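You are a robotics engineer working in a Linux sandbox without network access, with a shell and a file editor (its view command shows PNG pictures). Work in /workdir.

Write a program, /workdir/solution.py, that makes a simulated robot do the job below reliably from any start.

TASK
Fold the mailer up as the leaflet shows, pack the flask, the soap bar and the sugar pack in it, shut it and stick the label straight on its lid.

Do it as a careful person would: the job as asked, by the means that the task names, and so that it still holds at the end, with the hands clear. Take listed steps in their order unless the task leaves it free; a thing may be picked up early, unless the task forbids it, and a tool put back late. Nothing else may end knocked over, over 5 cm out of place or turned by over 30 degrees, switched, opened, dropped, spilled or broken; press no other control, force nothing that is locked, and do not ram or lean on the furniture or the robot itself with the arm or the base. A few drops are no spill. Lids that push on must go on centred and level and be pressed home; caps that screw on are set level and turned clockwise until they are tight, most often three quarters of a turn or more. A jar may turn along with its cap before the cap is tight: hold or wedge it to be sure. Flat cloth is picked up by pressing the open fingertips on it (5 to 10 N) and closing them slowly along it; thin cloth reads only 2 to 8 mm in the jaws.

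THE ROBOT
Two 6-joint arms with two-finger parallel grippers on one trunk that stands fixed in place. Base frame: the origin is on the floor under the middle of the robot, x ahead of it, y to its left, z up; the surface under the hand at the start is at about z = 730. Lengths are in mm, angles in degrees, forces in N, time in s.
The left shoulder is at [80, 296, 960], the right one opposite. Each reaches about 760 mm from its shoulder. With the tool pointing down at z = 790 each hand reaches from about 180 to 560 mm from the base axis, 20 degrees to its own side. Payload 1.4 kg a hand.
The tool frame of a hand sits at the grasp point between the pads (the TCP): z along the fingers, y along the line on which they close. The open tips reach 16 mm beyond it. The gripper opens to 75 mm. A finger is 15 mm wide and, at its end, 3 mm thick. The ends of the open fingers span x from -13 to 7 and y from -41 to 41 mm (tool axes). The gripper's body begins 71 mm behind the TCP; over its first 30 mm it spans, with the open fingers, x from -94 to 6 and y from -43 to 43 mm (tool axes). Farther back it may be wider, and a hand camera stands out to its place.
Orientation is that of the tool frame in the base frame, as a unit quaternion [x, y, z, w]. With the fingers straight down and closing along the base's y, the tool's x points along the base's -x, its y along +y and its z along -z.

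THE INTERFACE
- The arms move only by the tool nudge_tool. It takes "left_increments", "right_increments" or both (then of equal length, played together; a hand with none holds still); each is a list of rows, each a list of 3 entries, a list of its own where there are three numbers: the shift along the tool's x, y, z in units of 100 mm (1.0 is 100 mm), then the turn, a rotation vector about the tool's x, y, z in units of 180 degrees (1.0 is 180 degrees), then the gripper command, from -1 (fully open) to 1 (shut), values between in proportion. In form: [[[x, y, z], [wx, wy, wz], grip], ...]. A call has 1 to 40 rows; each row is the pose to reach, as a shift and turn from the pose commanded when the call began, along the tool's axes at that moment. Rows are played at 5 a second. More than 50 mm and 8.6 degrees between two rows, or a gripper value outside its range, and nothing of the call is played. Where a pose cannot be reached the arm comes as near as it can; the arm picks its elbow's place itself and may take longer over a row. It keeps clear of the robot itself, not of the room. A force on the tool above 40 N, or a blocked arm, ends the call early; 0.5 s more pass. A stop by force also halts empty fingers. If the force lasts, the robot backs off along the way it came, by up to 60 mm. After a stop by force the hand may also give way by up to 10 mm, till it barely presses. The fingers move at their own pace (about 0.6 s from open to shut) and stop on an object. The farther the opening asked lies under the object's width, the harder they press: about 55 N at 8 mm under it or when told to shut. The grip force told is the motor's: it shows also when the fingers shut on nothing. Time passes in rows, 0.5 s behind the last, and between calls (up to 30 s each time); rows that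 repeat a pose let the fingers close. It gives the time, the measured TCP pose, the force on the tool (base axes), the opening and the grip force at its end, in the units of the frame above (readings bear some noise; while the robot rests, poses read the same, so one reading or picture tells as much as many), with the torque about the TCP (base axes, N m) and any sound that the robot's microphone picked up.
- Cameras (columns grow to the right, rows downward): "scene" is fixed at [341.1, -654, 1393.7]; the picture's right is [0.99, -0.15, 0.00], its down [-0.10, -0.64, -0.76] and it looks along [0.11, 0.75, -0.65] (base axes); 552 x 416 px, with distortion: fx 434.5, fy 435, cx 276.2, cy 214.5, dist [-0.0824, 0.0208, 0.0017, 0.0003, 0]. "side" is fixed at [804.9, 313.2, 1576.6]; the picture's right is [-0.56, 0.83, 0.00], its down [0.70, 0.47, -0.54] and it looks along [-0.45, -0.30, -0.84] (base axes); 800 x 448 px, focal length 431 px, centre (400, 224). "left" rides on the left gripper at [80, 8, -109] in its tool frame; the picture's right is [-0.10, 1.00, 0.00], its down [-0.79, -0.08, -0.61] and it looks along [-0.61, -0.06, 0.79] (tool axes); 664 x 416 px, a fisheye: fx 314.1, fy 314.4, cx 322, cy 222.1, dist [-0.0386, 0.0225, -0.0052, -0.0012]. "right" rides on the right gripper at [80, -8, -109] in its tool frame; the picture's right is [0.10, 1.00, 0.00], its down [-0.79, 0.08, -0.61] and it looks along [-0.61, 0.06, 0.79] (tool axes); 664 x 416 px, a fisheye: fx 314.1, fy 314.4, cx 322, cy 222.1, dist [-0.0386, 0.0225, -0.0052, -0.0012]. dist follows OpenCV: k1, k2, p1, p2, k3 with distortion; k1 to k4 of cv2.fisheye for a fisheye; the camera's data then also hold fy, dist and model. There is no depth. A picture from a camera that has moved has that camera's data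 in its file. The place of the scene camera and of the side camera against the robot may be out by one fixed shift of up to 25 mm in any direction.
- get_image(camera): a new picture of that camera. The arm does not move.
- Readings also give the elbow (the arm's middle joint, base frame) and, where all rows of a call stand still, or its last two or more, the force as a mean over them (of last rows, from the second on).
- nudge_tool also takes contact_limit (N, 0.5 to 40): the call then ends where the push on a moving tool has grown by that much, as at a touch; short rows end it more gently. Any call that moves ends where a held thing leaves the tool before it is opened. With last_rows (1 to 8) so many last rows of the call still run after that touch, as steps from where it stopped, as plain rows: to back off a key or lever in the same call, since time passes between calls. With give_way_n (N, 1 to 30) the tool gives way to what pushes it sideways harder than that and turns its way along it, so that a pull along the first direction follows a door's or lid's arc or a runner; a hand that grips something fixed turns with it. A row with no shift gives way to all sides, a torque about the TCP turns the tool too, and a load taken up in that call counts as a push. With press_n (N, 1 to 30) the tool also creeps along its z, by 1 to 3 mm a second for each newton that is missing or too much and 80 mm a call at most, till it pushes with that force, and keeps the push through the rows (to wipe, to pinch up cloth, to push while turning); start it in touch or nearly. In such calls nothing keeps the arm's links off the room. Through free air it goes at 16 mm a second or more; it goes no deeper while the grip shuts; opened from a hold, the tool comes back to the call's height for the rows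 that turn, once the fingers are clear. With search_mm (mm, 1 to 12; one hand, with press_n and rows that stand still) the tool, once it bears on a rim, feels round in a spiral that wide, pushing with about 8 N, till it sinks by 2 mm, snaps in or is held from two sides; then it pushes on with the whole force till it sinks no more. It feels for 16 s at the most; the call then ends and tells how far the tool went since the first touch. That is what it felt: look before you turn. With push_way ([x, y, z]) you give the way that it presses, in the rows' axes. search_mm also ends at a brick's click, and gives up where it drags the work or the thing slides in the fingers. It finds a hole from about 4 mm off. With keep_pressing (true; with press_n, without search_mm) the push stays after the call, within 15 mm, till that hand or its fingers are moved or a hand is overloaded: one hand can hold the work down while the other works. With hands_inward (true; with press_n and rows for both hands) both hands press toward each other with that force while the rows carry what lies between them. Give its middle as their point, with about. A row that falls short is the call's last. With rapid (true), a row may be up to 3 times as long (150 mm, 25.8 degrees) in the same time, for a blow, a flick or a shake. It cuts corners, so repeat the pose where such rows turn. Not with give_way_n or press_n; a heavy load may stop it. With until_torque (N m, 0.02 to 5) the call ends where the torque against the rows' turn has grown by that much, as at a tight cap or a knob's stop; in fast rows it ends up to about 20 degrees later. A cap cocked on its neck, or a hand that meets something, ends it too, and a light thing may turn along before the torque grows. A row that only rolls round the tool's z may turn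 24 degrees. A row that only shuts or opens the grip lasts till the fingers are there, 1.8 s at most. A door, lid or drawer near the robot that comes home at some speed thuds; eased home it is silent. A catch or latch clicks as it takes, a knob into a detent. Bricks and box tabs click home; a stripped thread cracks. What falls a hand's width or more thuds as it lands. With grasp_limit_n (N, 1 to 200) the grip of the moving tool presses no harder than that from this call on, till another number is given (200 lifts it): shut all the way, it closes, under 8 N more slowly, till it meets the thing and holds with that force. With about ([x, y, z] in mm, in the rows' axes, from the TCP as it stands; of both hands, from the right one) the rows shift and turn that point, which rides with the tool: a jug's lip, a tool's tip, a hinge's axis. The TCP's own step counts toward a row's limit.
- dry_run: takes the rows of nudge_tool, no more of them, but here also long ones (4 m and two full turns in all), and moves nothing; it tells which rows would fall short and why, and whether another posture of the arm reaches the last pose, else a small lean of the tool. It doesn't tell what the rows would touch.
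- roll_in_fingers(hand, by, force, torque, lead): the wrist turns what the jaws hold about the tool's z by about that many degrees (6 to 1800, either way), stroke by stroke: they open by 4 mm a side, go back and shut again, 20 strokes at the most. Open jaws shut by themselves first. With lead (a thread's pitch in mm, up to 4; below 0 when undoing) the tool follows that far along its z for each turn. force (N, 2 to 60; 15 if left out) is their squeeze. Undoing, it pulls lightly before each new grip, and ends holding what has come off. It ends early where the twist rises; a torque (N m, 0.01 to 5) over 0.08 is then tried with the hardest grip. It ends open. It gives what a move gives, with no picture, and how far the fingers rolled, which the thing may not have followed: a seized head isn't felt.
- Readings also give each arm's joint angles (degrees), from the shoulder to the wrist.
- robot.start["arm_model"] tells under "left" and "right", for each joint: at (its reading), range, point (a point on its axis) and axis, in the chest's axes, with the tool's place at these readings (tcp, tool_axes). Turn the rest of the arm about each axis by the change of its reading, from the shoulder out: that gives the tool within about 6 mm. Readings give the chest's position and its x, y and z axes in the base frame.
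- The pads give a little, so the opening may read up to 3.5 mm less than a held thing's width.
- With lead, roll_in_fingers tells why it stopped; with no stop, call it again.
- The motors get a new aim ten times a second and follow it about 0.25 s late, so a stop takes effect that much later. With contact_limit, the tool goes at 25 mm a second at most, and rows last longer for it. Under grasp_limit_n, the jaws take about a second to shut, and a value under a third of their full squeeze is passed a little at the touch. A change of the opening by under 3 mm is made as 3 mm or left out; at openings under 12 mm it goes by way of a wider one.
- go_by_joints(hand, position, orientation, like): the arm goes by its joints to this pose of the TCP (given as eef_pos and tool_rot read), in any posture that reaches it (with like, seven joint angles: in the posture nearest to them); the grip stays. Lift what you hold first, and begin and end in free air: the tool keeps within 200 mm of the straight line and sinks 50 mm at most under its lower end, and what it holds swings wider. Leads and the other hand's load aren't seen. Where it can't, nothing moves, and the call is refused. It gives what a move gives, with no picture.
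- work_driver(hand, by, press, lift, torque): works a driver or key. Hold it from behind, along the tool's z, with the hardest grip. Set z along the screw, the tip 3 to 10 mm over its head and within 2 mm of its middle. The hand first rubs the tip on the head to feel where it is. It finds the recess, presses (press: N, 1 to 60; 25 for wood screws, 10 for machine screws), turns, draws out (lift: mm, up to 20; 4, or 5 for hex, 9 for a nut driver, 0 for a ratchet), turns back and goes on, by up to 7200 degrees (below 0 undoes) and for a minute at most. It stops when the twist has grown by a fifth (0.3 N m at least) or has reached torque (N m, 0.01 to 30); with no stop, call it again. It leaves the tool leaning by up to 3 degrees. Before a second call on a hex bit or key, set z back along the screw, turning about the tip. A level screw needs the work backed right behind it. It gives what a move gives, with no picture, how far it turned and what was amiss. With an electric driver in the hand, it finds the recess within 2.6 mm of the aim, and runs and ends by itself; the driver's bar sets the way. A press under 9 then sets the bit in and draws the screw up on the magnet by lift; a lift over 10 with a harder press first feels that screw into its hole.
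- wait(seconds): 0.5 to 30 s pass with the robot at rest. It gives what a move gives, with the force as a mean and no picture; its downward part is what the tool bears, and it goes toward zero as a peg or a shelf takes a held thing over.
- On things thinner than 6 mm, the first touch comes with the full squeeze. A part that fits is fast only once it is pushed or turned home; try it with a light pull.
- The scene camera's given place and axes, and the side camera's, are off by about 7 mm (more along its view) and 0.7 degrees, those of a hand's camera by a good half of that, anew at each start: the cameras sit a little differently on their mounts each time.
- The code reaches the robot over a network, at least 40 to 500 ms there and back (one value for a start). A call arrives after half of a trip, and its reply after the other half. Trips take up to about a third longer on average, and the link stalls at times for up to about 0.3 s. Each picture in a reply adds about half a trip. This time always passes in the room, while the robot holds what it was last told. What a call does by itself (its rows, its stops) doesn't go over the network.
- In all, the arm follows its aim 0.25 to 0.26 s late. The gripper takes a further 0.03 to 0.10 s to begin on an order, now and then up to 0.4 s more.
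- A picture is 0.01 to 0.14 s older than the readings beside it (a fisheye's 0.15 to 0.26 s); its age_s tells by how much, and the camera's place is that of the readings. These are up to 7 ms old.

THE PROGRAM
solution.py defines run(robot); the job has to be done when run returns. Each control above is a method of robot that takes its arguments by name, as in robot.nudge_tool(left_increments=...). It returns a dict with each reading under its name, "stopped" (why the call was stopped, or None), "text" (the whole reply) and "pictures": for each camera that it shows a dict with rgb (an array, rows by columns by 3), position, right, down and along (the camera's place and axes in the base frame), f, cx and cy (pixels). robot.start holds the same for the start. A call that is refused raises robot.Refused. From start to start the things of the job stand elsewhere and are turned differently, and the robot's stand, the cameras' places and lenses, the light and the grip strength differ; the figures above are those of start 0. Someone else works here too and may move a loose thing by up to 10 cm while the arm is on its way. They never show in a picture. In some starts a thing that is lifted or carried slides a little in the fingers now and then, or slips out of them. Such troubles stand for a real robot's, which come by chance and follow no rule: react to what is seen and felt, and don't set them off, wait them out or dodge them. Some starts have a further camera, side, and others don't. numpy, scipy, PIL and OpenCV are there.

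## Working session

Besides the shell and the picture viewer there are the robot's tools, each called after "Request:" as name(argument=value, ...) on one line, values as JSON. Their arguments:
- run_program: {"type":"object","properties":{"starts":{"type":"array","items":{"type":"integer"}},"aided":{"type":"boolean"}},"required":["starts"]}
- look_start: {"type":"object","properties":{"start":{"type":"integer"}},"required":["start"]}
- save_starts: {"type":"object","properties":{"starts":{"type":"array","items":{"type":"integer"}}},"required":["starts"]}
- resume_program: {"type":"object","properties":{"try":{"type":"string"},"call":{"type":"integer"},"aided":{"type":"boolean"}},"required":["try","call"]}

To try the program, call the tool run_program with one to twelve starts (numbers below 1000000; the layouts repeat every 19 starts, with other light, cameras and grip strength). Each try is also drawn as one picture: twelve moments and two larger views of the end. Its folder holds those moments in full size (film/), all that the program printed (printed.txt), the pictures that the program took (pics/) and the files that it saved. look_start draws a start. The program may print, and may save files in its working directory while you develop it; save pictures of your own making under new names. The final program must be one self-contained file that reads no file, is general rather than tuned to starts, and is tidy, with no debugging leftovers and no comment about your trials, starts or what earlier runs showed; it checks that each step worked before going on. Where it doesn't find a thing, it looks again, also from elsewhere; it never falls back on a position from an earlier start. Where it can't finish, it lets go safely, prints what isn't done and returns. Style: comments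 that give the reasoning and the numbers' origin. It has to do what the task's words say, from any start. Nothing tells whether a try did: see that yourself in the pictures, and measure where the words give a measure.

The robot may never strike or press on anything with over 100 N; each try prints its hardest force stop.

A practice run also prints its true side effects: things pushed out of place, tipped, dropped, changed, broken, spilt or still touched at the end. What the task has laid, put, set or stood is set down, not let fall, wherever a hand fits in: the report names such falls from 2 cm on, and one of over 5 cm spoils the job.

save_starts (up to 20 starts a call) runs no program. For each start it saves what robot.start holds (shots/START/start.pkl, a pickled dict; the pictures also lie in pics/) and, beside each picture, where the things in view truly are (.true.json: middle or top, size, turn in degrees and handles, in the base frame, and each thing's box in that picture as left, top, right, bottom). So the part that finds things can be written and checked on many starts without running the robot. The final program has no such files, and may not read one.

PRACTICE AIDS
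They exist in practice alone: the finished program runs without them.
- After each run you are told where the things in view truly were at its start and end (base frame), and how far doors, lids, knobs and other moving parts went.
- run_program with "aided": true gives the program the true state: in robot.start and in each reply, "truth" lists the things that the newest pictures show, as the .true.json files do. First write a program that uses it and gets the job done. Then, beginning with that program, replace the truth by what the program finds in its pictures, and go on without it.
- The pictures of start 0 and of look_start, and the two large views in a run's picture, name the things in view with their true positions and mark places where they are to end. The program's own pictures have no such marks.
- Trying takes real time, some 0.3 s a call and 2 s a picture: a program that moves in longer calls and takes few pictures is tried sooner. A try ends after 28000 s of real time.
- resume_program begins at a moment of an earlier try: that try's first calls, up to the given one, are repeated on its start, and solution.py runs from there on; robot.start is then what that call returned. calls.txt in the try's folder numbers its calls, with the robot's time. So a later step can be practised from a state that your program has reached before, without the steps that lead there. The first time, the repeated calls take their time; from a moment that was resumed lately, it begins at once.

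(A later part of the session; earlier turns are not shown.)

```bash
cd /workdir && export OMP_NUM_THREADS=1 && python3 tools/lg.py 82:36 778 900 | cut -c1-190 | head -40; sed -n '/the label$/,$p' src/pack.py | head -150; grep -n "label" src/pack.py | head -5
```

```text
[779] look ls 479  li~88 tu~89 WRONG ro85/90 li88/99 ri102/90 lfe81/90 lbe83/90 M364,-6,731 -74 l=91 tf=88
[779] label 180 50 -20 1.0
[779] DONE 18 close 1s
[782] find labe 0.79 [-2 -3 -3]
[782] label 180 50 -20 1.0
[793] look r 101  WRONG li88/99 ri102/90 lfe81/90 lbe83/90 
[802] look r 103  WRONG li88/99 ri101/90 lfe81/90 lbe83/90 
[802] find labe 0.40 [-78 7 145]
[805] find labe 0.14 [33 -23 -167]
[805] Trouble with laying the label on the lid: the label is not to be seen on the lid
[810] look ls 562  fr~87 ba~91 li~88 tu~88 WRONG rt83/89 li88/99 ri100/90 lt91/80 lfe81/90 lbe84/90 
[815] look rs 443  WRONG li88/99 ri100/90 lt97/80 lfe80/90 lbe83/90 tu83/88 
[815] RESCUE lt
[817] find labe 0.35 [22 47 -44]
[819] find labe 0.45 [95 94 171]
[832] find labe 0.35 [83 -37 43]
[834] find labe 0.36 [84 -33 45]
[847] find labe 0.44 [-98 85 158]
[847] Trouble with laying the label on the lid: the label cannot be made out
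[852] look ls 508  fr~86 ba~90 li~95 tu~83 WRONG rt80/89 li88/99 ri99/90 lt87/80 lfe79/90 lbe80/90 li109/91 tu83/88 
[852] RESCUE li
[857] look rs 443  WRONG rt83/89 li88/99 ri99/90 lt93/80 lfe79/90 lbe80/90 tu83/88 
[859] find labe 0.47 [-132 37 -176]
[861] find labe 0.34 [121 58 50]
[888] find labe 0.24 [99 -19 52]
[890] find labe 0.26 [94 -26 41]
    # ------------------------------------------------------------ the label

    LABEL_SPOT = np.array([12, 1, 64.0])        # the leaflet has it a little right of the lid's middle
    # The camera's side, and the hand's lean to the front and pitch. The more it leans, the less the label is bent.
    LABEL_GRIPS = [(bearing, lean, pitch) for lean, pitch in ((50, 0), (42, 0), (50, -20), (35, 0), (42, -20), (50, -40), (35, -20),
                                                              (42, -40), (36, -42), (30, -44)) for bearing in (0, 180)]

    @staticmethod
    def label_grip(bearing, lean, pitch):
        """The hand's pose in the label's frame, with the tips on the strip that stands out from the feeder."""
        return pose([0, -12, 0], rot('x', lean) @ upright(bearing, pitch)) @ pose(-TIP)

    def laying_pose(self, grip, Y, Z, opening=0):
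        """The lower fingertip this far from where it holds the laid label."""
        bearing, lean, pitch = grip
        return self.at(self.LABEL_SPOT + [0, Y - 12, Z], rot('x', min(lean, 45)) @ upright(bearing, pitch), [0, cos(bearing) * opening / 2, 16])

    def choose_label_grip(self):
        L, card = self.things['label'].T, self.card()

        def rating(*grip):
            T = L @ self.label_grip(*grip)
            keys = [(T, 20), (pose(-18 * L[:3, 1]) @ T, 20), (self.laying_pose(grip, -19, 3, 16), 16), (self.laying_pose(grip, 7, 70), 0)]
            return self.rate(nearer(L), keys, cards=[card] * 4, but=['label'])

        return self.choose(self.LABEL_GRIPS, rating, 'the label')

    def take_label(self):
        """Pinch the label's free edge and peel it off the feeder."""
        self.locate('label')
        L, grip = self.things['label'].T, self.choose_label_grip()
        hand, T, back = nearer(L), L @ self.label_grip(*grip), -18 * L[:3, 1]
        self.travel(hand, pose(back + 40 * UP) @ T, 20)
        self.verify(hand, 'label')
        self.creep(hand, pose(back) @ T, 30 * UP)
        self.go(hand, T, speed=5)
        self.go(hand, T, opening=[0], speed=5, grasp_limit_n=200, hold=4)
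        self.go(hand, pose(back + 35 * UP) @ T, speed=4)
        self.held = 'label', hand, grip
        self.go(hand, pose(95 * UP) @ T)

    def lay_label(self, hand, grip):
        """Let the far edge touch first and lower the label on to the lid; then draw the lower finger out from under it."""
        self.approach(hand, lambda: self.laying_pose(grip, 7, 70))
        self.creep(hand, self.laying_pose(grip, 7, 22), 30 * UP)
        self.go(hand, self.laying_pose(grip, 2, 12), self.laying_pose(grip, 0, 3), speed=4)
        self.unload()
        self.go(hand, self.laying_pose(grip, 0, 3, 16), opening=[16], speed=4, hold=4)
        self.go(hand, self.laying_pose(grip, -19, 3, 16), self.laying_pose(grip, -34, 30, 16), speed=4)

    def find_label(self, hand):
        """The label's pose on the lid."""
        for slants in ((10, 30, 45), (35, 45)):
            picture = self.peer(hand, apply(self.tracker.M, self.LABEL_SPOT), 190, slants)
            self.look(hand)
            score, T = find(picture, LOOKS['label'][1:], self.tracker.M @ pose(self.LABEL_SPOT), 60, CARD_COLOUR)
            if score > 0.5:
                return square_up(picture, T)
        raise Failure('the label is not to be seen on the lid')

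    def smooth_label(self, L):
        """Rub the label down from its middle to both ends, in three rows a fingertip wide."""
        def place(bearing, pitch, Y):
            return L @ pose([0, Y, 0], upright(bearing, pitch)) @ pose([-5 * np.sign(pitch), 0, -16])

        def rating(hand, *touch):
            return self.rate(hand, [(place(*touch, Y), 72, TIP) for Y in (-15, 15)] + [(pose(30 * UP) @ place(*touch, 15), 0)])

        hand, *touch = self.choose([(hand, bearing, pitch) for pitch in (0, 20, 40) for hand in (nearer(L), other(nearer(L)))
                                    for bearing in (-90, 90)], rating, 'the laid label')
        self.park(other(hand))
        for Y in (0, -15, 15):
            T = place(*touch, Y)
            self.travel(hand, pose(30 * UP) @ T, 0)
            self.creep(hand, T, 24 * UP)
            self.go(hand, T, push=-8 * UP)
            self.go(hand, T, opening=[72], push=-8 * UP, speed=8)
            self.go(hand, T)
            self.go(hand, pose(30 * UP) @ T)
3:# ---------------------------------------------------------------- goods and label
79:                moved, thing.T = gap(thing.T, T)[0], square_up(picture, T) if name == 'label' else T
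286:    # ------------------------------------------------------------ the label
289:    # The camera's side, and the hand's lean to the front and pitch. The more it leans, the less the label is bent.
294:    def label_grip(bearing, lean, pitch):
```

```bash
cd /workdir && export OMP_NUM_THREADS=1 && cat > /tmp/lab.py <<'E'
import sys; sys.path.insert(0,'/workdir/tools')
from fast import *
for run in sys.argv[1:]:
    R=Run(run); n0=[n for n,l in lines(run,'DONE 18')][0]; R.ref(n0); print(run,[l for n,l in lines(run,r'\] label')][-1])
    last=None
    for n in range(n0,min(n0+30,max(R.S))):
        h=R.hand(n); t=R.TT[n-R.n0].get('label'); 
        if h and t:
            Mt=tpose(R.TT[n-R.n0]['mailer']); c=apply(inv(Mt),t['centre'])
            print(n,h[0],R.tip(n,h).round(),R.width(n,h),'label',c.round(),round(wrap(t['yaw']-yaw(Mt))),t.get('tilt'),t.get('size'), any(x['name']=='label' for x in R.S[n][2].get('truth') or []))
E
python3 /tmp/lab.py 82:36 82:0 | cut -c1-140; ls runs/082_start36/ runs/082_start36/film | head -60 | tr '\n' ' '
```

```text
82:36 [782] label 180 50 -20 1.0
780 l [-392.   52.  227.] 60.1 label [287.  20.  75.] -36 0 [85.0, 46.0, 0.0] True
781 r [306.  15. 149.] 75.0 label [287.  20.  75.] -36 0 [85.0, 46.0, 0.0] True
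783 r [270.  -7. 113.] 20.2 label [287.  20.  75.] -36 0 [85.0, 46.0, 0.0] True
785 r [268.  -7. 101.] 20.2 label [287.  20.  75.] -36 0 [85.0, 46.0, 0.0] True
786 r [270.  -6.  88.] 20.2 label [287.  20.  75.] -36 0 [85.0, 46.0, 0.0] True
787 r [269.  -5.  74.] 20.2 label [287.  20.  75.] -36 0 [85.0, 46.0, 0.0] True
788 r [281.  12.  76.] 20.2 label [287.  20.  75.] -36 0 [85.0, 46.0, 0.0] True
789 r [281.  14.  81.] 0.3 label [287.  23.  82.] -36 16 [85.0, 46.0, 0.0] True
790 r [268.  -5. 112.] 0.3 label [275.   0. 106.] -36 38 [85.0, 46.0, 0.0] True
791 r [279.  11. 176.] 0.3 label [283.  16. 169.] -36 42 [85.0, 46.0, 0.0] True
792 r [ 12.  -4. 133.] 0.3 label [ 15.   3. 125.] 1 50 [85.0, 46.0, 0.0] True
794 r [ 13.  -4. 112.] 0.3 label [ 15.   3. 104.] 1 52 [85.0, 46.0, 0.0] True
795 r [ 12.  -4. 101.] 0.3 label [15.  4. 94.] 1 51 [85.0, 46.0, 0.0] True
796 r [13. -4. 86.] 0.3 label [15.  6. 81.] 1 50 [85.0, 46.0, 0.0] True
797 r [ 13. -11.  67.] 0.3 label [16.  1. 70.] 1 4 [85.0, 46.0, 0.0] True
798 r [13. -2. 75.] 16.1 label [13.  2. 71.] 1 10 [85.0, 46.0, 0.0] True
799 r [ 12. -39. 102.] 16.1 label [ 15. -40.  87.] 9 70 [85.0, 46.0, 0.0] True
800 r [ 32.  15. 120.] 74.5 label [ 56. -13. 111.] 36 95 [85.0, 46.0, 0.0] True
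803 r [  3. -23. 152.] 74.5 label [ 42. -25. 144.] 76 91 [85.0, 46.0, 0.0] True
806 r [ 342. -153.  226.] 74.5 label [ 380. -158.  216.] 80 106 [85.0, 46.0, 0.0] True
807 l [-18. -75. 189.] 75.0 label [ 378. -157.  216.] 75 92 [85.0, 46.0, 0.0] True
82:0 [786] label 0 35 0 0.8
782 l [-383.    6.  225.] 60.4 label [304. 136.  75.] -12 0 [85.0, 46.0, 0.0] True
785 r [329. 147. 149.] 74.6 label [304. 136.  75.] -12 0 [85.0, 46.0, 0.0] True
787 r [304. 114. 115.] 19.7 label [304. 136.  75.] -12 0 [85.0, 46.0, 0.0] True
789 r [306. 111. 104.] 19.7 label [304. 136.  75.] -12 0 [85.0, 46.0, 0.0] True
790 r [304. 113.  89.] 19.7 label [304. 136.  75.] -12 0 [85.0, 46.0, 0.0] True
791 r [306. 114.  75.] 19.7 label [304. 136.  75.] -12 0 [85.0, 46.0, 0.0] True
792 r [309. 133.  74.] 19.7 label [304. 136.  75.] -12 0 [85.0, 46.0, 0.0] True
793 r [308. 136.  83.] 0.2 label [303. 138.  83.] -12 8 [85.0, 46.0, 0.0] True
794 r [303. 112. 109.] 0.2 label [299. 110.  96.] -12 56 [85.0, 46.0, 0.0] True
795 r [308. 132. 172.] 0.2 label [302. 129. 158.] -12 56 [85.0, 46.0, 0.0] True
796 r [ 21.  -3. 132.] 0.2 label [ 15.  -0. 120.] -1 57 [85.0, 46.0, 0.0] True
798 r [ 23.  -0. 114.] 0.2 label [ 16.   1. 103.] 0 57 [85.0, 46.0, 0.0] True
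799 r [ 21.   1. 101.] 0.2 label [13.  2. 89.] 0 56 [85.0, 46.0, 0.0] True
800 r [22.  1. 86.] 0.2 label [13.  5. 79.] 0 34 [85.0, 46.0, 0.0] True
801 r [20. -6. 68.] 0.2 label [14.  2. 70.] -1 2 [85.0, 46.0, 0.0] True
802 r [23.  2. 71.] 16.2 label [15.  2. 68.] -1 2 [85.0, 46.0, 0.0] True
803 r [ 19. -35.  98.] 16.2 label [15.  2. 64.] -1 2 [85.0, 46.0, 0.0] True
804 r [ 24.  31. 117.] 75.0 label [15.  2. 64.] -1 2 [85.0, 46.0, 0.0] True
807 r [ 22.  28. 117.] 75.0 label [15.  2. 64.] -1 2 [85.0, 46.0, 0.0] True
runs/082_start36/: calls.txt film film.png log.txt log0.pkl log1.pkl log2.pkl log3.pkl mark_0.pkl mark_1.pkl mark_10.pkl mark_11.pkl mark_12.pkl mark_13.pkl mark_14.pkl mark_15.pkl mark_16.pkl mark_17.pkl mark_18.pkl mark_2.pkl mark_3.pkl mark_4.pkl mark_5.pkl mark_6.pkl mark_7.pkl mark_8.pkl mark_9.pkl mark_end.pkl pics printed.txt solution.py  runs/082_start36/film: 00_0s.png 01_99s.png 02_271s.png 03_561s.png 04_872s.png 05_1225s.png 06_1732s.png 07_1979s.png 08_2203s.png 09_2282s.png 10_2449s.png 11_2607s.png 
```

```bash
cd /workdir && export OMP_NUM_THREADS=1 && sed -n 1,285p src/pack.py
```

```text
# ---------------------------------------------------------------- goods and label

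def nearer(T):
    """The hand on the side of this pose."""
    return HANDS[int(T[1, 3] < 0)]


def near(A, B, length, angle):
    return bool(np.all(np.less(gap(A, B), (length, angle))))


class Packer(Folder):
    """The steps that find and move things."""
    margin = 22         # mm between the card and the items on the table
    aside = 430         # mm to either side within which the table is sure to bear an item
    held = None         # the thing that is being carried, the hand and its grip

    # Poses of the left hand (the right one's mirror them) from which it looks over the table: x, y, height, pitch.
    # The second set is for what the first has not shown.
    OVERVIEWS = (((290, 330, 215, -12), (430, 300, 220, 5)), ((330, 180, 240, 0), (340, 450, 230, -5), (480, 400, 200, 15)))

    def survey(self, names):
        """Find these things, wherever they are on the table."""
        x, y = self.tracker.M[:2, 3]
        pictures = [self.picture('scene')]
        for views in self.OVERVIEWS:
            for hand, s in zip(HANDS, (1, -1)):
                for ahead, aside, height, pitch in views:
                    T = pose([ahead, s * aside + y / 2, TABLE + height], upright(180, pitch))
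                    if self.rate(hand, [(T, 75)], cards=[self.card()]) > 0:
                        self.travel(hand, T, 75)
                        pictures.append(self.picture(hand))
                self.park(hand)
            found = {name: find_anywhere(pictures, name, [(x + 130, y + 330), (x + 130, y - 330)]) for name in names}
            self.things.update({name: Block(T, BOUNDS[name]) for name, (score, T) in found.items() if score > 0.6})
            names = [name for name, (score, _) in found.items() if score <= 0.6]
            if not names:
                return
        raise Failure(f'the {names[0]} is not to be seen')

    def find_leaflet(self):
        """The leaflet stands close behind the blank and leans back by 35 degrees. If neither hand sees it there, it is not in the way."""
        guess = pose(self.tracker.M[:3, 3] + [370, 0, 0], rot('z', -90))
        for hand in (nearer(guess), other(nearer(guess))):
            picture = self.peer(hand, guess[:3, 3], slants=(50, 58))
            score, T = match(picture, LEAFLET_FOOT, guess, 160, 3, np.arange(-30, 30.1, 2))
            self.park(hand)
            if score > 0.3:
                self.things['leaflet'] = Block(T @ pose(R=rot('x', 55)), ((-250, 0, -150), (250, 325, 0)))
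                return

    def peer(self, hand, point, height=210, slants=(10, 30, 45)):
        """A picture of this point from so far above."""
        def place(slant, bearing):
            eye = point + height * (UP + np.tan(np.radians(slant)) * rot('z', bearing)[:, 0])
            # Pitched so, the camera sees the point between the fingertips and the picture's edge.
            return pose(eye, upright(bearing, slant - 20)) @ pose([-80, 0, 109])

        def rating(*option):
            T = place(*option)
            return min(self.rate(hand, [(T, 75)]), self.spare(self.posture(hand, T, 75), card=card) / 15)

        card = self.card()
        option = self.choose([(slant, bearing) for slant in slants for bearing in (180, 140, 220, 100, 260)], rating, 'a view')
        self.park(other(hand))
        self.travel(hand, place(*option), 75)
        return self.picture(hand)

    def locate(self, name):
        """Have a close look at a thing, which may have been moved by 100 mm. Glare can hide it from one view,
        so each look is from elsewhere; after two in vain the whole table is searched."""
        for k, slants in enumerate(((10, 30, 45), (35, 45), (20, 30, 45), (45, 35), (0, 20, 40))):
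            thing = self.things[name]
            picture = self.peer(nearer(thing.T), thing.T[:3, 3], slants=slants)
            score, T = find(picture, LOOKS[name], thing.T, 130)
            if score > (0.35 if near(T, thing.T, 12, 8) else 0.55):
                moved, thing.T = gap(thing.T, T)[0], square_up(picture, T) if name == 'label' else T
                if moved < 30:
                    return
            elif k % 2:
                self.survey([name])
        raise Failure(f'the {name} cannot be made out')

    def verify(self, hand, name):
        """Make sure that a thing is still there, now that the hand has come to it."""
        thing = self.things[name]
        score, T = match(self.picture(hand), LOOKS[name], thing.T, 30, 2, np.arange(-16, 16.1, 4))
        self.check(score > 0.25 and near(T, thing.T, 14, 10), f'the {name} is no longer where it was')

    # ------------------------------------------------------------ sliding

    def slide(self, name, goal):
        """Press two fingertips on an item and draw it to the goal. They hold twice as well as the table (friction 0.7 against 0.35)."""
        def place(bearing, pitch, t):
            return between(T, goal, t) @ pose([-3, 0, 0], upright(bearing, pitch)) @ pose([-5 * np.sign(pitch), 0, -16])

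        def rating(hand, *touch):
            keys = [(place(*touch, t), opening, TIP) for t in (0, 1)] + [(pose(50 * UP) @ place(*touch, t), opening) for t in (0, 1)]
            return self.rate(hand, keys, cards=[card] * 4, but=[name])

        T, card, opening, force = self.things[name].T, self.card(), 24, 6
        hand, *touch = self.choose([(hand, bearing, pitch) for pitch in (0, 25, 45, -20) for hand in (nearer(T), other(nearer(T)))
                                    for bearing in range(-90, 270, 45)], rating, f'the {name}')
        self.park(other(hand))
        self.travel(hand, pose(50 * UP) @ place(*touch, 0), opening)
        self.verify(hand, name)
        self.creep(hand, place(*touch, 0), 36 * UP)
        self.go(hand, place(*touch, 0), push=-force * UP)
        way = unit(place(*touch, 1)[:3, 3] - place(*touch, 0)[:3, 3])
        self.go(hand, *[place(*touch, t) for t in (0.25, 0.5, 0.75, 1)], speed=8, push=force * (0.3 * way - UP))
        self.go(hand, place(*touch, 1))
        self.go(hand, pose(50 * UP) @ place(*touch, 1))

    def sweep(self, site):
        """The mailer's poses on its way to the site: straight, or round a corner if the feeder is in the way."""
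        M = self.tracker.M
        shift = site[:3, 3] - M[:3, 3]
        ways = [[between(A, B, t) for A, B in ((M, corner), (corner, site)) for t in (0.5, 1)]
                for corner in (between(M, site, 0.5), pose(shift * [0, 1, 0]) @ M, pose(shift) @ M, pose(-shift) @ site)]
        return self.best(ways, lambda *way: min(map(self.clearance, way[:-1])) / 4)[0]

    def shift(self, site):
        """Draw the mailer to the site by a panel that stands."""
        self.clear_way(self.sweep(site))
        if not near(self.tracker.M, site, 7, 2.5):
            hand = self.hold_front(HANDS, (30, 65), site) if self.tracker.angles['front'] > 70 else self.hold_ear(site)
            self.go(hand, *[M @ inv(self.tracker.M) @ self.here(hand) for M in self.sweep(site)], speed=8)
            self.tracker.put(site)
            self.let_go(hand)
            self.look(hand, 'scene', moved=8)

    def work_area(self, sites):
        """The card's points as the mailer passes these poses. While its sides are open, the hands need the whole flat blank's room."""
        angles = self.tracker.angles if self.tracker.angles['left outer'] > 80 else {}
        return np.vstack([card_points(M, angles) for M in sites])

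    def clear_way(self, sites):
        """Slide aside the items that lie where the mailer is to go."""
        self.clear(self.work_area(sites), ITEMS)

    def clear(self, area, names):
        for name in 3 * names:
            if name in self.things and self.things[name].distance(area).min() < self.margin:
                self.locate(name)
                if self.things[name].distance(area).min() < self.margin:
                    self.set_aside(name, area, names)

    def set_aside(self, name, area, movable, suits=lambda goal: 1):
        """Slide an item, by the shortest free way, to a place that lies off this area and suits.
        Where there is none, the other movable items make room first."""
        thing, card, tree = self.things[name], self.card(), cKDTree(area)
        movable = tuple(one for one in movable if one != name)

        def room(T, but):
            points = apply(T, thing.skin())
            return min(card.query(points, distance_upper_bound=60)[0].min(),
                       *[one.distance(points).min() for key, one in self.things.items() if key not in (name, *but)])

        def rating(goal, but=()):
            score = (tree.query(apply(goal, thing.skin()), distance_upper_bound=90)[0].min() - self.margin - 6) / 15
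            if score > 0:
                score = min(score, (room(goal, but) - 12) / 8)
            if score < 0 or min(room(T, but) for T in way(goal)) < min(room(thing.T, but) - 2, 8):
                return -1
            return min(score, suits(goal))

        def way(goal):
            return [between(thing.T, goal, t) for t in np.linspace(0.1, 1, 10)]

        x, y = thing.T[:2, 3]
        goals = [pose(thing.T[:3, 3] + length * rot('z', heading)[:, 0], rot('z', turn) @ thing.T[:3, :3])
                 for length in range(30, 260, 25) for turn in (0, 35, -35, 70, -70) for heading in range(0, 360, 20)]
        goals = [(T,) for T in goals if min(x - 5, 290) < T[0, 3] < 570 and 130 < T[1, 3] * np.sign(y) < self.aside]      # within reach
        (goal,), score = self.best(goals, rating)
        if score < 0:
            goal, = self.choose(goals, lambda T: rating(T, movable), f'a free place for the {name}')
            self.clear(np.vstack([area] + [apply(T, thing.skin()) for T in way(goal)[2:]]), movable)
        self.slide(name, goal)
        thing.T = goal
        self.locate(name)

    # ------------------------------------------------------------ packing

    # Where each item goes in the box (X, Y), and how far it leans as it is set down: the fingers
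    # thicken by 20 degrees towards the hand and would else meet the side walls.
    BERTHS = {'soap bar': (57, 10, -15), 'sugar pack': (-57, 10, 15), 'flask': (0, 5, 0)}
    # From which end the hand comes, and how far it is pitched to keep its body off the standing lid.
    GRIPS = ((1, 33), (-1, 33), (1, 40), (-1, 40))

    @staticmethod
    def grip(way, pitch):
        """The hand's pose in an item's frame, with the jaws across its width."""
        return pose([0, 0, -9], upright(90 + 90 * way, pitch)) @ pose([0, 0, -11])

    def berth(self, name, way, pitch):
        (X, Y, lean), (_, half, height) = self.BERTHS[name], np.abs(BOUNDS[name][0])
        item = pose([X, Y, CARD + abs(sin(lean)) * half], rot('y', lean) @ rot('z', 90 * way)) @ pose(height * UP)
        return self.tracker.M @ item @ self.grip(way, pitch)

    def rate_grip(self, name, T, card, *grip):
        T = T @ self.grip(*grip)
        return min(self.rate(nearer(T), [(T, 70), (pose(60 * UP) @ T, 70)], cards=[card] * 2, but=[name]),
                   card.query(apply(T, both(ROUGH_FINGER, 70)), distance_upper_bound=30)[0].min() / 10 - 1)

    def rate_berth(self, hand, name, *grip):
        return self.rate(hand, [(self.berth(name, *grip), 50)], but=ITEMS)

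    def take(self, name):
        """Pick an item up, after sliding it to a better place if need be."""
        def ease(T):
            return max(self.rate_grip(name, T, card, *grip) for grip in self.GRIPS) - 0.15

        card = self.card()
        self.locate(name)
        for _ in range(3):
            if ease(self.things[name].T) < 0:
                self.set_aside(name, self.work_area([self.tracker.M]), ITEMS, ease)
        thing = self.things[name]
        hand = nearer(thing.T)
        grip = self.choose(self.GRIPS, lambda *grip: min(self.rate_grip(name, thing.T, card, *grip), self.rate_berth(hand, name, *grip)),
                           f'the {name}')
        arm, T = self.arms[hand], thing.T @ self.grip(*grip)
        self.travel(hand, pose(60 * UP) @ T, 70)
        self.verify(hand, name)
        self.creep(hand, T, 40 * UP)
        self.go(hand, T, opening=0, grasp_limit_n=10, hold=8)       # gentle enough for a light carton
        self.check(abs(arm.width - 2 * thing.high[1]) < 5, f'the {name} is not properly in the jaws')
        arm.load, self.held = apply(inv(self.grip(*grip)), thing.skin()), (name, hand, grip)
        self.go(hand, pose(50 * UP) @ T, speed=10)

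    def unload(self):
        self.held = None
        for arm in self.arms.values():
            arm.load = np.zeros((0, 3))

    def put_back(self):
        """Set the item that is being carried down where it was taken."""
        name, hand, grip = self.held
        T = self.things[name].T @ self.grip(*grip)
        self.travel(hand, pose(50 * UP) @ T)
        self.go(hand, T, speed=8)
        self.unload()
        self.let_go(hand, 70)

    def lies_in_box(self, hand, name):
        middle = self.tracker.M @ pose([0, 0, CARD - BOUNDS[name][0][2]])
        for slants in ((15, 25, 35), (30, 40)):
            score, T = find(self.peer(hand, middle[:3, 3], 240, slants), LOOKS[name], middle, 90, CARD_COLOUR)
            if score > 0.4 and np.all(np.abs(apply(inv(middle), T[:3, 3])[:2]) < (82, 42)):
                return True
        return False

    def pack(self, name):
        """Put an item into the box. One that has slipped out of the jaws may have landed there."""
        if self.held and self.arms[self.held[1]].width < 35:
            hand = self.held[1]
            self.unload()
        else:
            if not self.held:
                self.take(name)
            hand = self.held[1]
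            self.set_in(*self.held)
        self.check(self.lies_in_box(hand, name), f'the {name} does not lie in the box')
        del self.things[name]

    def set_in(self, name, hand, grip):
        arm, X = self.arms[hand], self.BERTHS[name][0]

        def above(Y, share=1.0):
            return share * self.tracker.M[:3, :3] @ [-X / 3, Y, 85]

        self.approach(hand, lambda: pose(above(-5)) @ self.berth(name, *grip))
        T = self.berth(name, *grip)
        self.creep(hand, T, above(-5, 0.6))
        self.check(arm.width > 35, f'the {name} has slipped out of the jaws')
        self.unload()
        self.go(hand, T, push=-2 * UP)
        T = pose(6 * self.tracker.M[:3, 1]) @ T
        self.go(hand, T, speed=3)
        self.go(hand, T, opening=arm.width + 7, hold=4)
        self.go(hand, pose(above(-25)) @ T, speed=12)
        self.look(hand, moved=4)
```

```bash
cd /workdir && export OMP_NUM_THREADS=1 && python3 tools/lg.py 82:13 590 680 | cut -c1-170 | head -40; cat runs/082_start13/printed.txt | tail -5 | cut -c1-300
```

```text
[593] left ridge left [0 0] 1
[596] look l 90  WRONG rt80/89 ri99/91 M357,75,731 -90 fw=88
[600] ODD ['heard: click, click']
[604] look s 196  ba~87 li~0  bw=89 fw=89 liw=99 lwt=80
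[604] DONE 12 lock_sides 1s
[604] site 366 80 -90
[606] find soap 0.86 [0 1 0]
[606] soap bar 1 33 1
[614] ODD ['stopped in row 5 (left hand): the held thing left the tool; the comman']
[614] Trouble with packing the soap bar: the left hand was stopped (stopped in row 5 (left hand): the held thing left the tool; the commanded pose is now the measured one
[623] look ls 337  fr~86 ba~89 li~0 tu~-0 WRONG rbe82/90 lt51/80 ri101/91 lfe84/90 rwt=88
[623] RESCUE lt
[628] look rs 450  WRONG rbe84/90 li94/99 lfe84/90 riw=91
[628] site 366 78 -90
[629] ODD ['left hand out of reach, approached as far as the arm can: row 11 (row ']
[629] Trouble with packing the soap bar: the left hand was stopped (out of reach)
[637] look ls 364  fr~86 ba~90 li~-2 tu~2 WRONG li89/99 lt61/80 lfe81/90 M367,32,731 -101
[637] RESCUE lt
[642] look rs 431  WRONG rbe84/90 rt95/88 li85/99 lfe78/90 
[642] site 376 34 -101
[643] ODD ['left hand out of reach, approached as far as the arm can: row 11 (row ']
[643] Trouble with packing the soap bar: the left hand was stopped (out of reach)
[651] look ls 353  fr~85 ba~90 li~-1 tu~1 WRONG rbe84/90 rt102/88 li82/99 lt63/80 lfe78/90 M369,28,731 -103
[651] RESCUE lt
[651] RESCUE rt
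[656] look rs 454  WRONG rbe82/90 li77/99 lfe78/90 
[656] site 377 30 -102
[657] ODD ['left hand out of reach, approached as far as the arm can: row 11 (row ']
[657] Trouble with packing the soap bar: the left hand was stopped (out of reach)
[657] GIVEN UP 13
[657] MARK end
```

```bash
cd /workdir && export OMP_NUM_THREADS=1 && cat > /tmp/slip.py <<'E'
import sys; sys.path.insert(0,'/workdir/tools')
from fast import *
run='82:13'; R=Run(run); R.ref(604)
for n in range(606,634):
    h=R.hand(n); t=R.TT[n-R.n0].get('soap bar'); r=R.S[n][2]
    if R.S[n][3]!='get_image':
        Mt=tpose(R.TT[n-R.n0]['mailer']); c=apply(inv(Mt),t['centre'])
        print(n,R.S[n][3][:5],h and h[0],R.tip(n,'left').round(),R.width(n,'left'),r['left_grip_force'],'soap',c.round(),round(wrap(t['yaw']-yaw(Mt))),t.get('tilt'),Mt[:2,3].round(), r.get('heard'))
print(R.S[614][2]['stopped'])
E
python3 /tmp/slip.py | cut -c1-240
```

```text
607 nudge l [-312.  243.   69.] 70.0 0.1 soap [-310.  241.   10.] 154 0 [357.  75.] None
609 nudge l [-314.  241.   50.] 70.0 0.1 soap [-310.  241.   10.] 154 0 [357.  75.] None
610 nudge l [-314.  245.   33.] 70.0 0.2 soap [-310.  241.   10.] 154 0 [357.  75.] None
611 nudge l [-313.  242.    7.] 70.0 0.0 soap [-310.  241.   10.] 154 0 [357.  75.] None
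612 nudge l [-313.  241.    6.] 45.9 11.5 soap [-310.  241.   10.] 154 0 [357.  75.] None
613 nudge l [-314.  237.   46.] 45.9 12.1 soap [-310.  238.   50.] 154 1 [357.  75.] None
614 nudge l [-304.  256.  128.] 28.6 0.1 soap [-311.  239.   10.] 153 0 [357.  75.] None
615 go_by None [-305.  256.  128.] 13.7 0.0 soap [-311.  239.   10.] 153 0 [357.  75.] None
616 wait None [-305.  256.  128.] 0.0 17.0 soap [-311.  239.   10.] 153 0 [357.  75.] None
617 go_by None [-305.  256.  128.] 0.0 16.5 soap [-311.  239.   10.] 153 0 [357.  75.] None
618 wait None [-305.  256.  128.] 0.0 16.3 soap [-311.  239.   10.] 153 0 [357.  75.] None
619 nudge l [-301.  -54.  228.] 0.0 16.5 soap [-311.  239.   10.] 153 0 [357.  75.] None
620 nudge l [  1. -71. 189.] 75.0 0.2 soap [-311.  239.   10.] 153 0 [357.  75.] None
624 nudge l [-301.  -57.  224.] 75.0 0.1 soap [-311.  239.   10.] 153 0 [357.  75.] None
625 nudge r [-301.  -57.  224.] 75.0 0.1 soap [-311.  239.   10.] 153 0 [357.  75.] None
629 nudge l [-131.    0.  123.] 75.0 0.1 soap [-391.  157.   10.] 164 0 [367.  32.] None
630 go_by None [-131.    2.  123.] 75.0 0.1 soap [-391.  157.   10.] 164 0 [367.  32.] None
631 wait None [-131.    2.  123.] 75.0 0.0 soap [-391.  157.   10.] 164 0 [367.  32.] None
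632 nudge l [-324. -127.  227.] 75.0 0.2 soap [-391.  157.   10.] 164 0 [367.  32.] None
633 nudge r [-324. -127.  227.] 75.0 0.1 soap [-391.  157.   10.] 164 0 [367.  32.] None
stopped in row 5 (left hand): the held thing left the tool; the commanded pose is now the measured one
```

```bash
cd /workdir && export OMP_NUM_THREADS=1 && cat > /tmp/fs.py <<'E'
import sys; sys.path.insert(0,'/workdir/tools')
from fast import *
for run,k in (('82:25',92),('82:36',264)):
    R=Run(run); R.ref(k-8); print([l for n,l in lines(run,r'\] (left|right|front)') if n<=k][-1])
    for n in range(k-6,k+1):
        h=R.hand(n); r=R.S[n][2]
        if h: print(n,h[0],R.tip(n,h).round(),R.width(n,h),r[h+'_grip_force'],r[h+'_force'],np.round(r[h+'_eef_pos']))
E
python3 /tmp/fs.py | cut -c1-200; python3 tools/lg.py 82:33 545 560 | cut -c1-170
```

```text
[82] left back ear panel right 86.0 -1 30 45 1.0
86 r [-78.  88.  41.] 75.0 0.1 [-0.5, 1.4, 3.0] [427.  25. 795.]
87 r [-80.  90.  24.] 75.0 0.0 [-0.1, 0.2, 2.4] [429.  27. 778.]
88 r [-82.  91.   5.] 75.0 0.1 [-0.1, 0.5, 2.7] [430.  29. 760.]
89 r [-82.  88.   3.] 75.0 0.0 [0.8, 1.7, 9.0] [428.  30. 757.]
90 r [-76.  89.   3.] 63.6 0.1 [3.3, 5.4, 10.8] [427.  25. 757.]
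91 r [-53.  84.  14.] 39.3 0.0 [0.1, 1.0, 16.1] [421.  -8. 759.]
92 r [-46.  88.   8.] 6.1 0.5 [1.5, -0.3, 1.7] [424. -15. 752.]
[253] front panel right 55 -1 30 45 1
258 r [-62. -88.  22.] 74.5 0.1 [0.3, 0.5, 2.4] [283. 111. 772.]
259 r [-59. -90.   4.] 74.3 0.0 [-0.8, -3.5, 5.3] [280. 109. 755.]
260 r [-54. -93.   0.] 74.2 0.1 [1.8, 0.0, 16.1] [276. 105. 750.]
261 r [-54. -90.   0.] 68.6 10.2 [-2.9, -3.8, 20.9] [278. 104. 750.]
262 r [-56. -76.  22.] 58.8 0.0 [-6.4, -2.4, 19.6] [306. 100. 771.]
264 r [-58. -78.  30.] 66.8 0.2 [-0.4, -0.6, 2.9] [305. 102. 778.]
[549] find soap 0.76 [2 -2 1]
[549] DONE 13 load 3s
[549] site 381 14 -97
[552] find suga 0.46 [-4 0 -1]
[552] sugar pack -1 33 1
[554] Trouble with packing the sugar pack: the sugar pack is no longer where it was
[559] look ls 460  fr~86 ba~89 li~0 tu~-0 WRONG rt71/80 lbe79/90 lfe78/90 M375,12,731 -98
```

```bash
cd /workdir && cat > tools/resc.py <<'E'
"""resc.py RUN: rescues by stage"""
import sys,re,glob,collections
out=collections.defaultdict(list)
for d in sorted(glob.glob(f'/workdir/runs/{int(sys.argv[1]):03d}_start*'),key=lambda d:int(d.split('start')[-1])):
    st=0; last=''
    for l in open(d+'/log.txt'):
        m=re.search(r'DONE (\d+)',l)
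        if m: st=int(m[1])+1
        if 'WRONG' in l: last=l
        m=re.match(r'\[(\d+)\] RESCUE (\w+)',l)
        if m:
            v=re.findall(r' '+m[2]+r'(-?\d+/-?\d+)',last); out[st].append(f"{d.split('start')[-1]}:{m[1]} {m[2]}{v[-1] if v else ''}")
for k in sorted(out): print(k,', '.join(out[k]))
E
python3 tools/resc.py 82; cat tools/replay.py
```

```text
2 25:103 lbe88/102, 33:93 lbe84/48
9 0:398 ro28/52, 0:398 rt52/5, 2:492 rt53/8, 2:492 ro27/51, 2:504 rt52/8, 2:504 ro31/54, 2:536 rt50/8, 2:536 ro34/54, 2:548 rt52/9, 2:548 ro31/53, 2:580 rt51/8, 2:580 ro33/55, 2:592 rt51/8, 2:592 ro33/55, 2:624 ro39/55, 2:624 ri58/16, 2:636 ro40/55, 2:636 ri58/16, 36:391 ri58/6, 36:391 rt3/52
10 5:597 lt80/42, 5:597 li99/60, 5:597 lo90/52, 13:497 ro29/13, 20:392 ri20/39, 20:444 lt80/65, 20:444 fr71/92, 20:447 lt80/41, 20:447 lo90/51, 20:447 li99/60, 20:447 rfe94/80, 25:404 ri20/41, 26:424 ro27/12, 26:469 rfe101/87, 29:438 fr71/91, 33:472 fr70/86, 35:510 lfe101/86, 35:548 lo49/12, 35:675 li103/61, 35:675 lbe60/85, 36:462 fr72/91
11 5:646 lfe90/72, 5:646 lo52/-0, 5:651 fr89/74, 5:671 rt80/55, 5:671 lt36/20, 5:671 li55/74, 5:671 ri99/31, 5:671 ro90/15, 5:681 rt80/53, 5:681 ri99/30, 20:470 ba15/39, 20:493 lo48/-0, 20:493 ri34/50, 20:498 lt47/33, 20:515 rt45/25, 20:552 lt31/-0, 20:552 li63/103, 20:552 rt45/26, 20:570 lo-1/23, 20:570 rt80/24, 20:570 ri99/66, 20:570 ro90/70, 20:573 rt80/24, 20:573 ri99/66, 20:573 ro90/70, 20:584 rbe48/101, 20:584 rfe139/99, 20:584 ba-3/37, 20:589 lo90/17, 20:589 li105/71, 20:589 fr45/74, 20:589 ro19/57, 20:597 ro32/57, 20:597 rbe42/101, 20:597 ba8/37, 20:610 fr55/74, 20:610 rbe22/101, 20:610 ba7/37, 20:618 rfe102/83, 26:486 lt87/72
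12 5:688 fr88/74, 5:688 rt80/53, 5:688 ri99/30, 5:688 ro90/15, 5:755 rfe96/79, 26:545 rt66/80, 26:550 lfe75/90, 26:582 rt63/90, 26:619 lfe75/90, 26:619 rfe75/90, 26:624 lt86/70, 26:640 lo87/52, 26:640 lt70/49, 26:640 li100/68
13 13:623 lt51/80, 13:637 lt61/80, 13:651 lt63/80, 13:651 rt102/88
14 25:583 lt100/81, 25:588 rt95/80, 33:564 rt65/80
17 0:709 lw94/12, 0:712 lw92/12, 29:759 lw94/11, 29:762 lw97/11, 29:799 lw94/14, 29:820 rt95/80, 33:695 lw94/12, 33:698 lw94/12, 33:711 li116/100, 36:714 lw94/13, 36:717 lw94/13, 36:740 lt97/80
18 29:892 tu82/100, 29:897 li94/76, 29:912 fr69/89, 29:912 li105/76, 29:917 rt99/80, 29:933 fr70/89, 29:933 li108/77, 29:933 lt100/82, 29:940 ba72/90
19 36:815 lt97/80, 36:852 li109/91, 36:922 rt75/89, 36:922 li108/91, 36:922 lt99/80
"""replay.py RUN lo hi: run the present tracker over a run's looks; prints what is off"""
import sys,time; sys.path.insert(0,'/workdir/tools')
from lib import *
def short(k): return ''.join(w[0] for w in k.split()) if ' ' in k else {'lid':'lid'}.get(k,k[:2])
def replay(run,lo,hi,fix=None,quiet=False):
    L=log(run); TT=truths(run); b=bot_from(run,'end'); n0=int(open(folder(run)+'/solution.py').read().split('\nN0 = ')[-1].split('\n')[0])
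    for a in b.arms.values(): a.load=np.zeros((0,3))
    tr=b.tracker; mb=tr.block['mailer']; w={}; started=False; i=0; last=None; errs=[]; off0=None
    while i<len(L):
        nm,kw,r,ex=L[i]
        for h in HANDS: w[h]=r.get(h+'_grip_width',w.get(h))
        if started and L[i-1][0]!='get_image' and n0+i<=hi:
            d=(ex['x']-L[i-1][3]['x'])[mb]; tr.x[mb[:6]]+=d[:6]
            tr.loosen(0,{c:ex['x'][mb[6+k]] for k,c in enumerate(CREASES) if abs(d[6+k])>1e-6})
        for h in HANDS: b.arms[h].squeeze=r.get(h+'_grip_force',b.arms[h].squeeze)
        if nm!='get_image' or 'P' not in ex or not lo<=n0+i<=hi: i+=1; continue
        names=ex['names']; group=L[i:i+len(names)]; i+=len(names); n=n0+i-1; moved,changed=ex['moved'],dict(ex['changed'] or {})
        if not started: tr.x=ex['x0'].copy(); tr.P=ex['P'].copy(); started=True
        else:
            d=(ex['x0']-ex['x'])[mb]; tr.x[mb[:6]]+=d[:6]
            for k,c in enumerate(CREASES):
                if abs(d[6+k])>1e-6 and c not in changed: changed[c]=ex['x0'][mb[6+k]]
            if len(changed)==len(CREASES): changed=tr.angles
        for h in HANDS: a=b.arms[h]; a.width=w[h]; a.q=ex[h]['q']; a.way=ex[h]['way']; a.errors=tr.x[tr.block[h]]; a.goal=ex[h]['goal']
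        class R:
            def get_image(s,camera): return [g[2] for g in group if g[1]['camera']==camera][0]
        b.robot=R()
        if fix: moved,changed=fix(n,b,moved,changed)
        t=time.process_time(); k=b.glance(*names,moved=moved,changed=changed,spread=ex.get('spread',3)); t=time.process_time()-t
        m=TT[i-1]['mailer']; off=np.r_[tr.M[:2,3]-m['centre'][:2],wrap(yaw(tr.M)-m['yaw'])]
        if off0 is None: off0=off
        e={c:tr.angles[c]-v for c,v in ex['true'].items()}; errs.append([np.hypot(*(off-off0)[:2]),np.sqrt(sum(v*v for v in e.values())),t])
        s=' '.join(f"{short(c)}{tr.angles[c]:.0f}/{ex['true'][c]:.0f}" for c,v in e.items() if abs(v)>5); key=({c for c,v in e.items() if abs(v)>5},)
        if not quiet and (key!=last or not k or errs[-1][0]>6): print(n,''.join(x[0] for x in names),k,(off-off0).round(),s)
        last=key
    errs=np.array(errs); print(run,'looks',len(errs),'mean',errs.mean(0),'max',errs.max(0)); return b
if __name__=='__main__': replay(sys.argv[1],int(sys.argv[2]),int(sys.argv[3]))
```

```bash
cd /workdir && export OMP_NUM_THREADS=1 && grep -n "^def " tools/lib.py && sed -n '/^def looks/,/^def [a-k]/p' tools/lib.py | head -40; grep -h -A1 "either" runs/082_start*/log.txt | grep -E "either|o~90" | paste -sd' ' | sed 's/\[\([0-9]*\)\] either/\n\1/g' | grep "o~90" | sed -E 's/(look [a-z]+ [0-9]+).*(([lr])o~90).*/\1 \2/' | head -0
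```

```text
5:def _load(*names):
10:def log(run):
18:def save(im,name='a'): cv2.imwrite(f'/workdir/v/{name}.png',np.ascontiguousarray(im[...,::-1] if im.ndim==3 else im))
19:def sheet(ims,n):
24:def bot_from(run,mark):
31:def set_state(b,ex):
35:def up(b):
39:def why(b,hand,T,opening=0,beside=None,card=None,tip=None):
46:def nearest(b,hand,T,opening,angles=None,n=3):
53:def states(run):
68:def force(b,hand,told,q,point=TIP):
71:def stiffness(b,hand,q,point=TIP):
73:def truths(run):
80:def gains_of(run):
87:def looks(run,need='P'):
98:def overlay(p,tr,mask=True):
105:def small(im,k=0.62): return cv2.resize(im,None,fx=k,fy=k,interpolation=cv2.INTER_AREA)
106:def layout(n):
111:def tpose(t): return pose([*t['centre'][:2],TABLE],rot('z',t['yaw']))
def looks(run,need='P'):
    """(call, bot set to that moment, picture, extras, truth) for each picture of a run"""
    L=log(run); b=up(bot_from(run,'end')); b.gains=getattr(b,'gains',None) or gains_of(run); TT=truths(run); w={}
    n0=int(open(folder(run)+'/solution.py').read().split('\nN0 = ')[-1].split('\n')[0])
    for i,(nm,kw,r,ex) in enumerate(L):
        for h in HANDS: w[h]=r.get(h+'_grip_width',w.get(h))
        if nm=='get_image' and need in ex:
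            set_state(b,ex)
            for h in HANDS: b.arms[h].width=w[h]
            if 'P' in ex: b.tracker.P=ex['P'].copy(); b.tracker.x=ex['x0'].copy()
            yield n0+i,b,b.picture(kw['camera'],r['pictures'][kw['camera']]),ex,TT[i]
def overlay(p,tr,mask=True):
    im=np.clip(p.colour,0,255).astype(np.uint8).copy()
    if mask:
        im[is_card(cv2.blur(p.colour,(3,3))),0]=230; im[p.covered>0,2]=160
    poses=panel_poses(tr.M,tr.angles)
    for n in PANELS: cv2.polylines(im,[np.int32(p.project(apply(poses[n],RIMS[n]))[0]*8)],True,(0,255,0),1,cv2.LINE_AA,3)
    return np.ascontiguousarray(im[::-1,::-1]) if p.name in HANDS else im
def small(im,k=0.62): return cv2.resize(im,None,fx=k,fy=k,interpolation=cv2.INTER_AREA)
def layout(n):
    T={}
    for f in glob.glob(f'/workdir/shots/{n}/pics/*.true.json'):
        for t in json.load(open(f))['things']: T[t['name']]=t
    return T
def tpose(t): return pose([*t['centre'][:2],TABLE],rot('z',t['yaw']))
```

```bash
cd /workdir && export OMP_NUM_THREADS=1 && cat > tools/either.py <<'E'
"""either.py RUN: two-hypothesis looks by edges and by silhouettes"""
import sys; sys.path.insert(0,'/workdir/tools')
from lib import *
from multiprocessing import Pool
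def f(run):
    out=[]
    for n,b,p,ex,T in looks(run):
        ch,ot=ex.get('changed') or {},ex.get('otherwise')
        if len(ch)==2 and any('wing' in k for k in ch): ot={k:12 for k in ch if 'wing' in k}
        if not ot or ex['moved']>10: continue
        tr=b.tracker; sil=[]; cnt=[]
        for hyp in (ch,ot):
            t=copy.copy(tr); t.x,t.P=tr.x.copy(),tr.P.copy(); t.loosen(0,hyp,ex['spread'] if hyp is ch else 4); q=copy.copy(p); cnt.append(t.observe(q))
            poses=panel_poses(t.M,t.angles); sil.append(silhouette(q,[apply(poses[k],RIMS[k]) for k in PANELS]))
        vote=np.where(is_card(cv2.blur(p.colour,(3,3))),1.0,p.covered-1.0); K=np.ones((5,5),np.uint8)
        a,c=[(s>0)&~(cv2.dilate(o,K)>0) for s,o in (sil,sil[::-1])]
        true=ex['true']; ks=[k for k in ot if k in true]; ok=sum(abs(true[k]-ch[k]) for k in ks)<sum(abs(true[k]-ot[k]) for k in ks)
        ev=vote[a].sum()-vote[c].sum(); tag=list(ch)[0].split()[-1][:2]+str(round(list(ch.values())[0]))
        out.append((tag,f"{run[3:]}:{n}{'' if ok else '!'} {cnt[0]-cnt[1]}/{ev:.0f}"))
    return out
if __name__=='__main__':
    rs=sorted([f"{sys.argv[1]}:{d.split('start')[-1]}" for d in glob.glob(f'/workdir/runs/{int(sys.argv[1]):03d}_start*')],key=lambda r:int(r.split(':')[1]))
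    with Pool(2) as P: R=sum(P.map(f,rs),[])
    for tag in sorted({t for t,_ in R}): print(tag,', '.join(s for t,s in R if t==tag))
E
time python3 tools/either.py 82
```

```text
ou30 0:360 -2/25, 0:398! 7/-35, 0:410 31/827, 2:454 21/288, 2:492 0/-27, 2:504 -1/-69, 2:536 28/3458, 2:548! 10/3277, 2:580 -4/124, 2:592 -9/-71, 2:624 -3/146, 2:636 -13/-49, 5:468 -7/114, 5:506 9/378, 13:401 33/782, 13:450 13/2652, 20:343 42/2222, 20:381 10/1312, 25:355 16/37, 25:393 38/3042, 26:351 30/3539, 26:389 6/2323, 29:308 -6/94, 29:357 11/139, 33:366 12/61, 33:404 29/775, 35:370 32/4097, 35:408 24/1949, 36:353 24/92, 36:391 -5/-1
ou37 0:348 34/5972, 0:386 36/5706, 2:442 38/5255, 2:480 51/5350, 5:456 49/5416, 5:494 29/5640, 13:389 34/5803, 13:438 37/5722, 20:331 38/5720, 20:369 75/5511, 25:343 34/6257, 25:381 46/5271, 26:339 4/5054, 26:377 46/5824, 29:296 26/5895, 29:345 45/5538, 33:354 44/5620, 33:392 45/5379, 35:358 27/5883, 35:396 43/5383, 36:341 27/5756, 36:379 22/6014
ou90 0:481 17/5279, 0:530 32/9168, 5:594 108/8964, 5:671! 10/-4422, 5:681! -3/-242, 13:531 21/6293, 13:576 47/7942, 20:444 81/7539, 20:515! -43/-7456, 20:552! -76/-9973, 20:570! 0/8539, 25:462 25/7327, 25:506 58/9042, 26:454 29/7695, 26:514 37/9641, 29:438! -77/-10180, 29:478! -28/-11251, 29:515 75/9612, 29:549! -43/-9409, 29:571 39/8606, 33:472 33/5660, 33:521 26/7358, 35:488! -25/-8127, 35:494! -28/-4714, 35:500! -64/-3005, 35:662 13/6820, 36:462! -53/-8318, 36:501 28/7318, 36:547 36/8040
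wi94 0:675 26/7528, 0:709! 0/1642, 0:749 7/2863, 29:725 4/6297, 29:759! 0/1987, 29:799! 0/2355, 29:851 15/-248, 33:662 15/5993, 33:695! 0/1326, 33:735 14/3616, 36:692 28/670, 36:714! 0/1565, 36:750 17/2438
real	0m29.868s
user	0m53.974s
sys	0m1.014s
```

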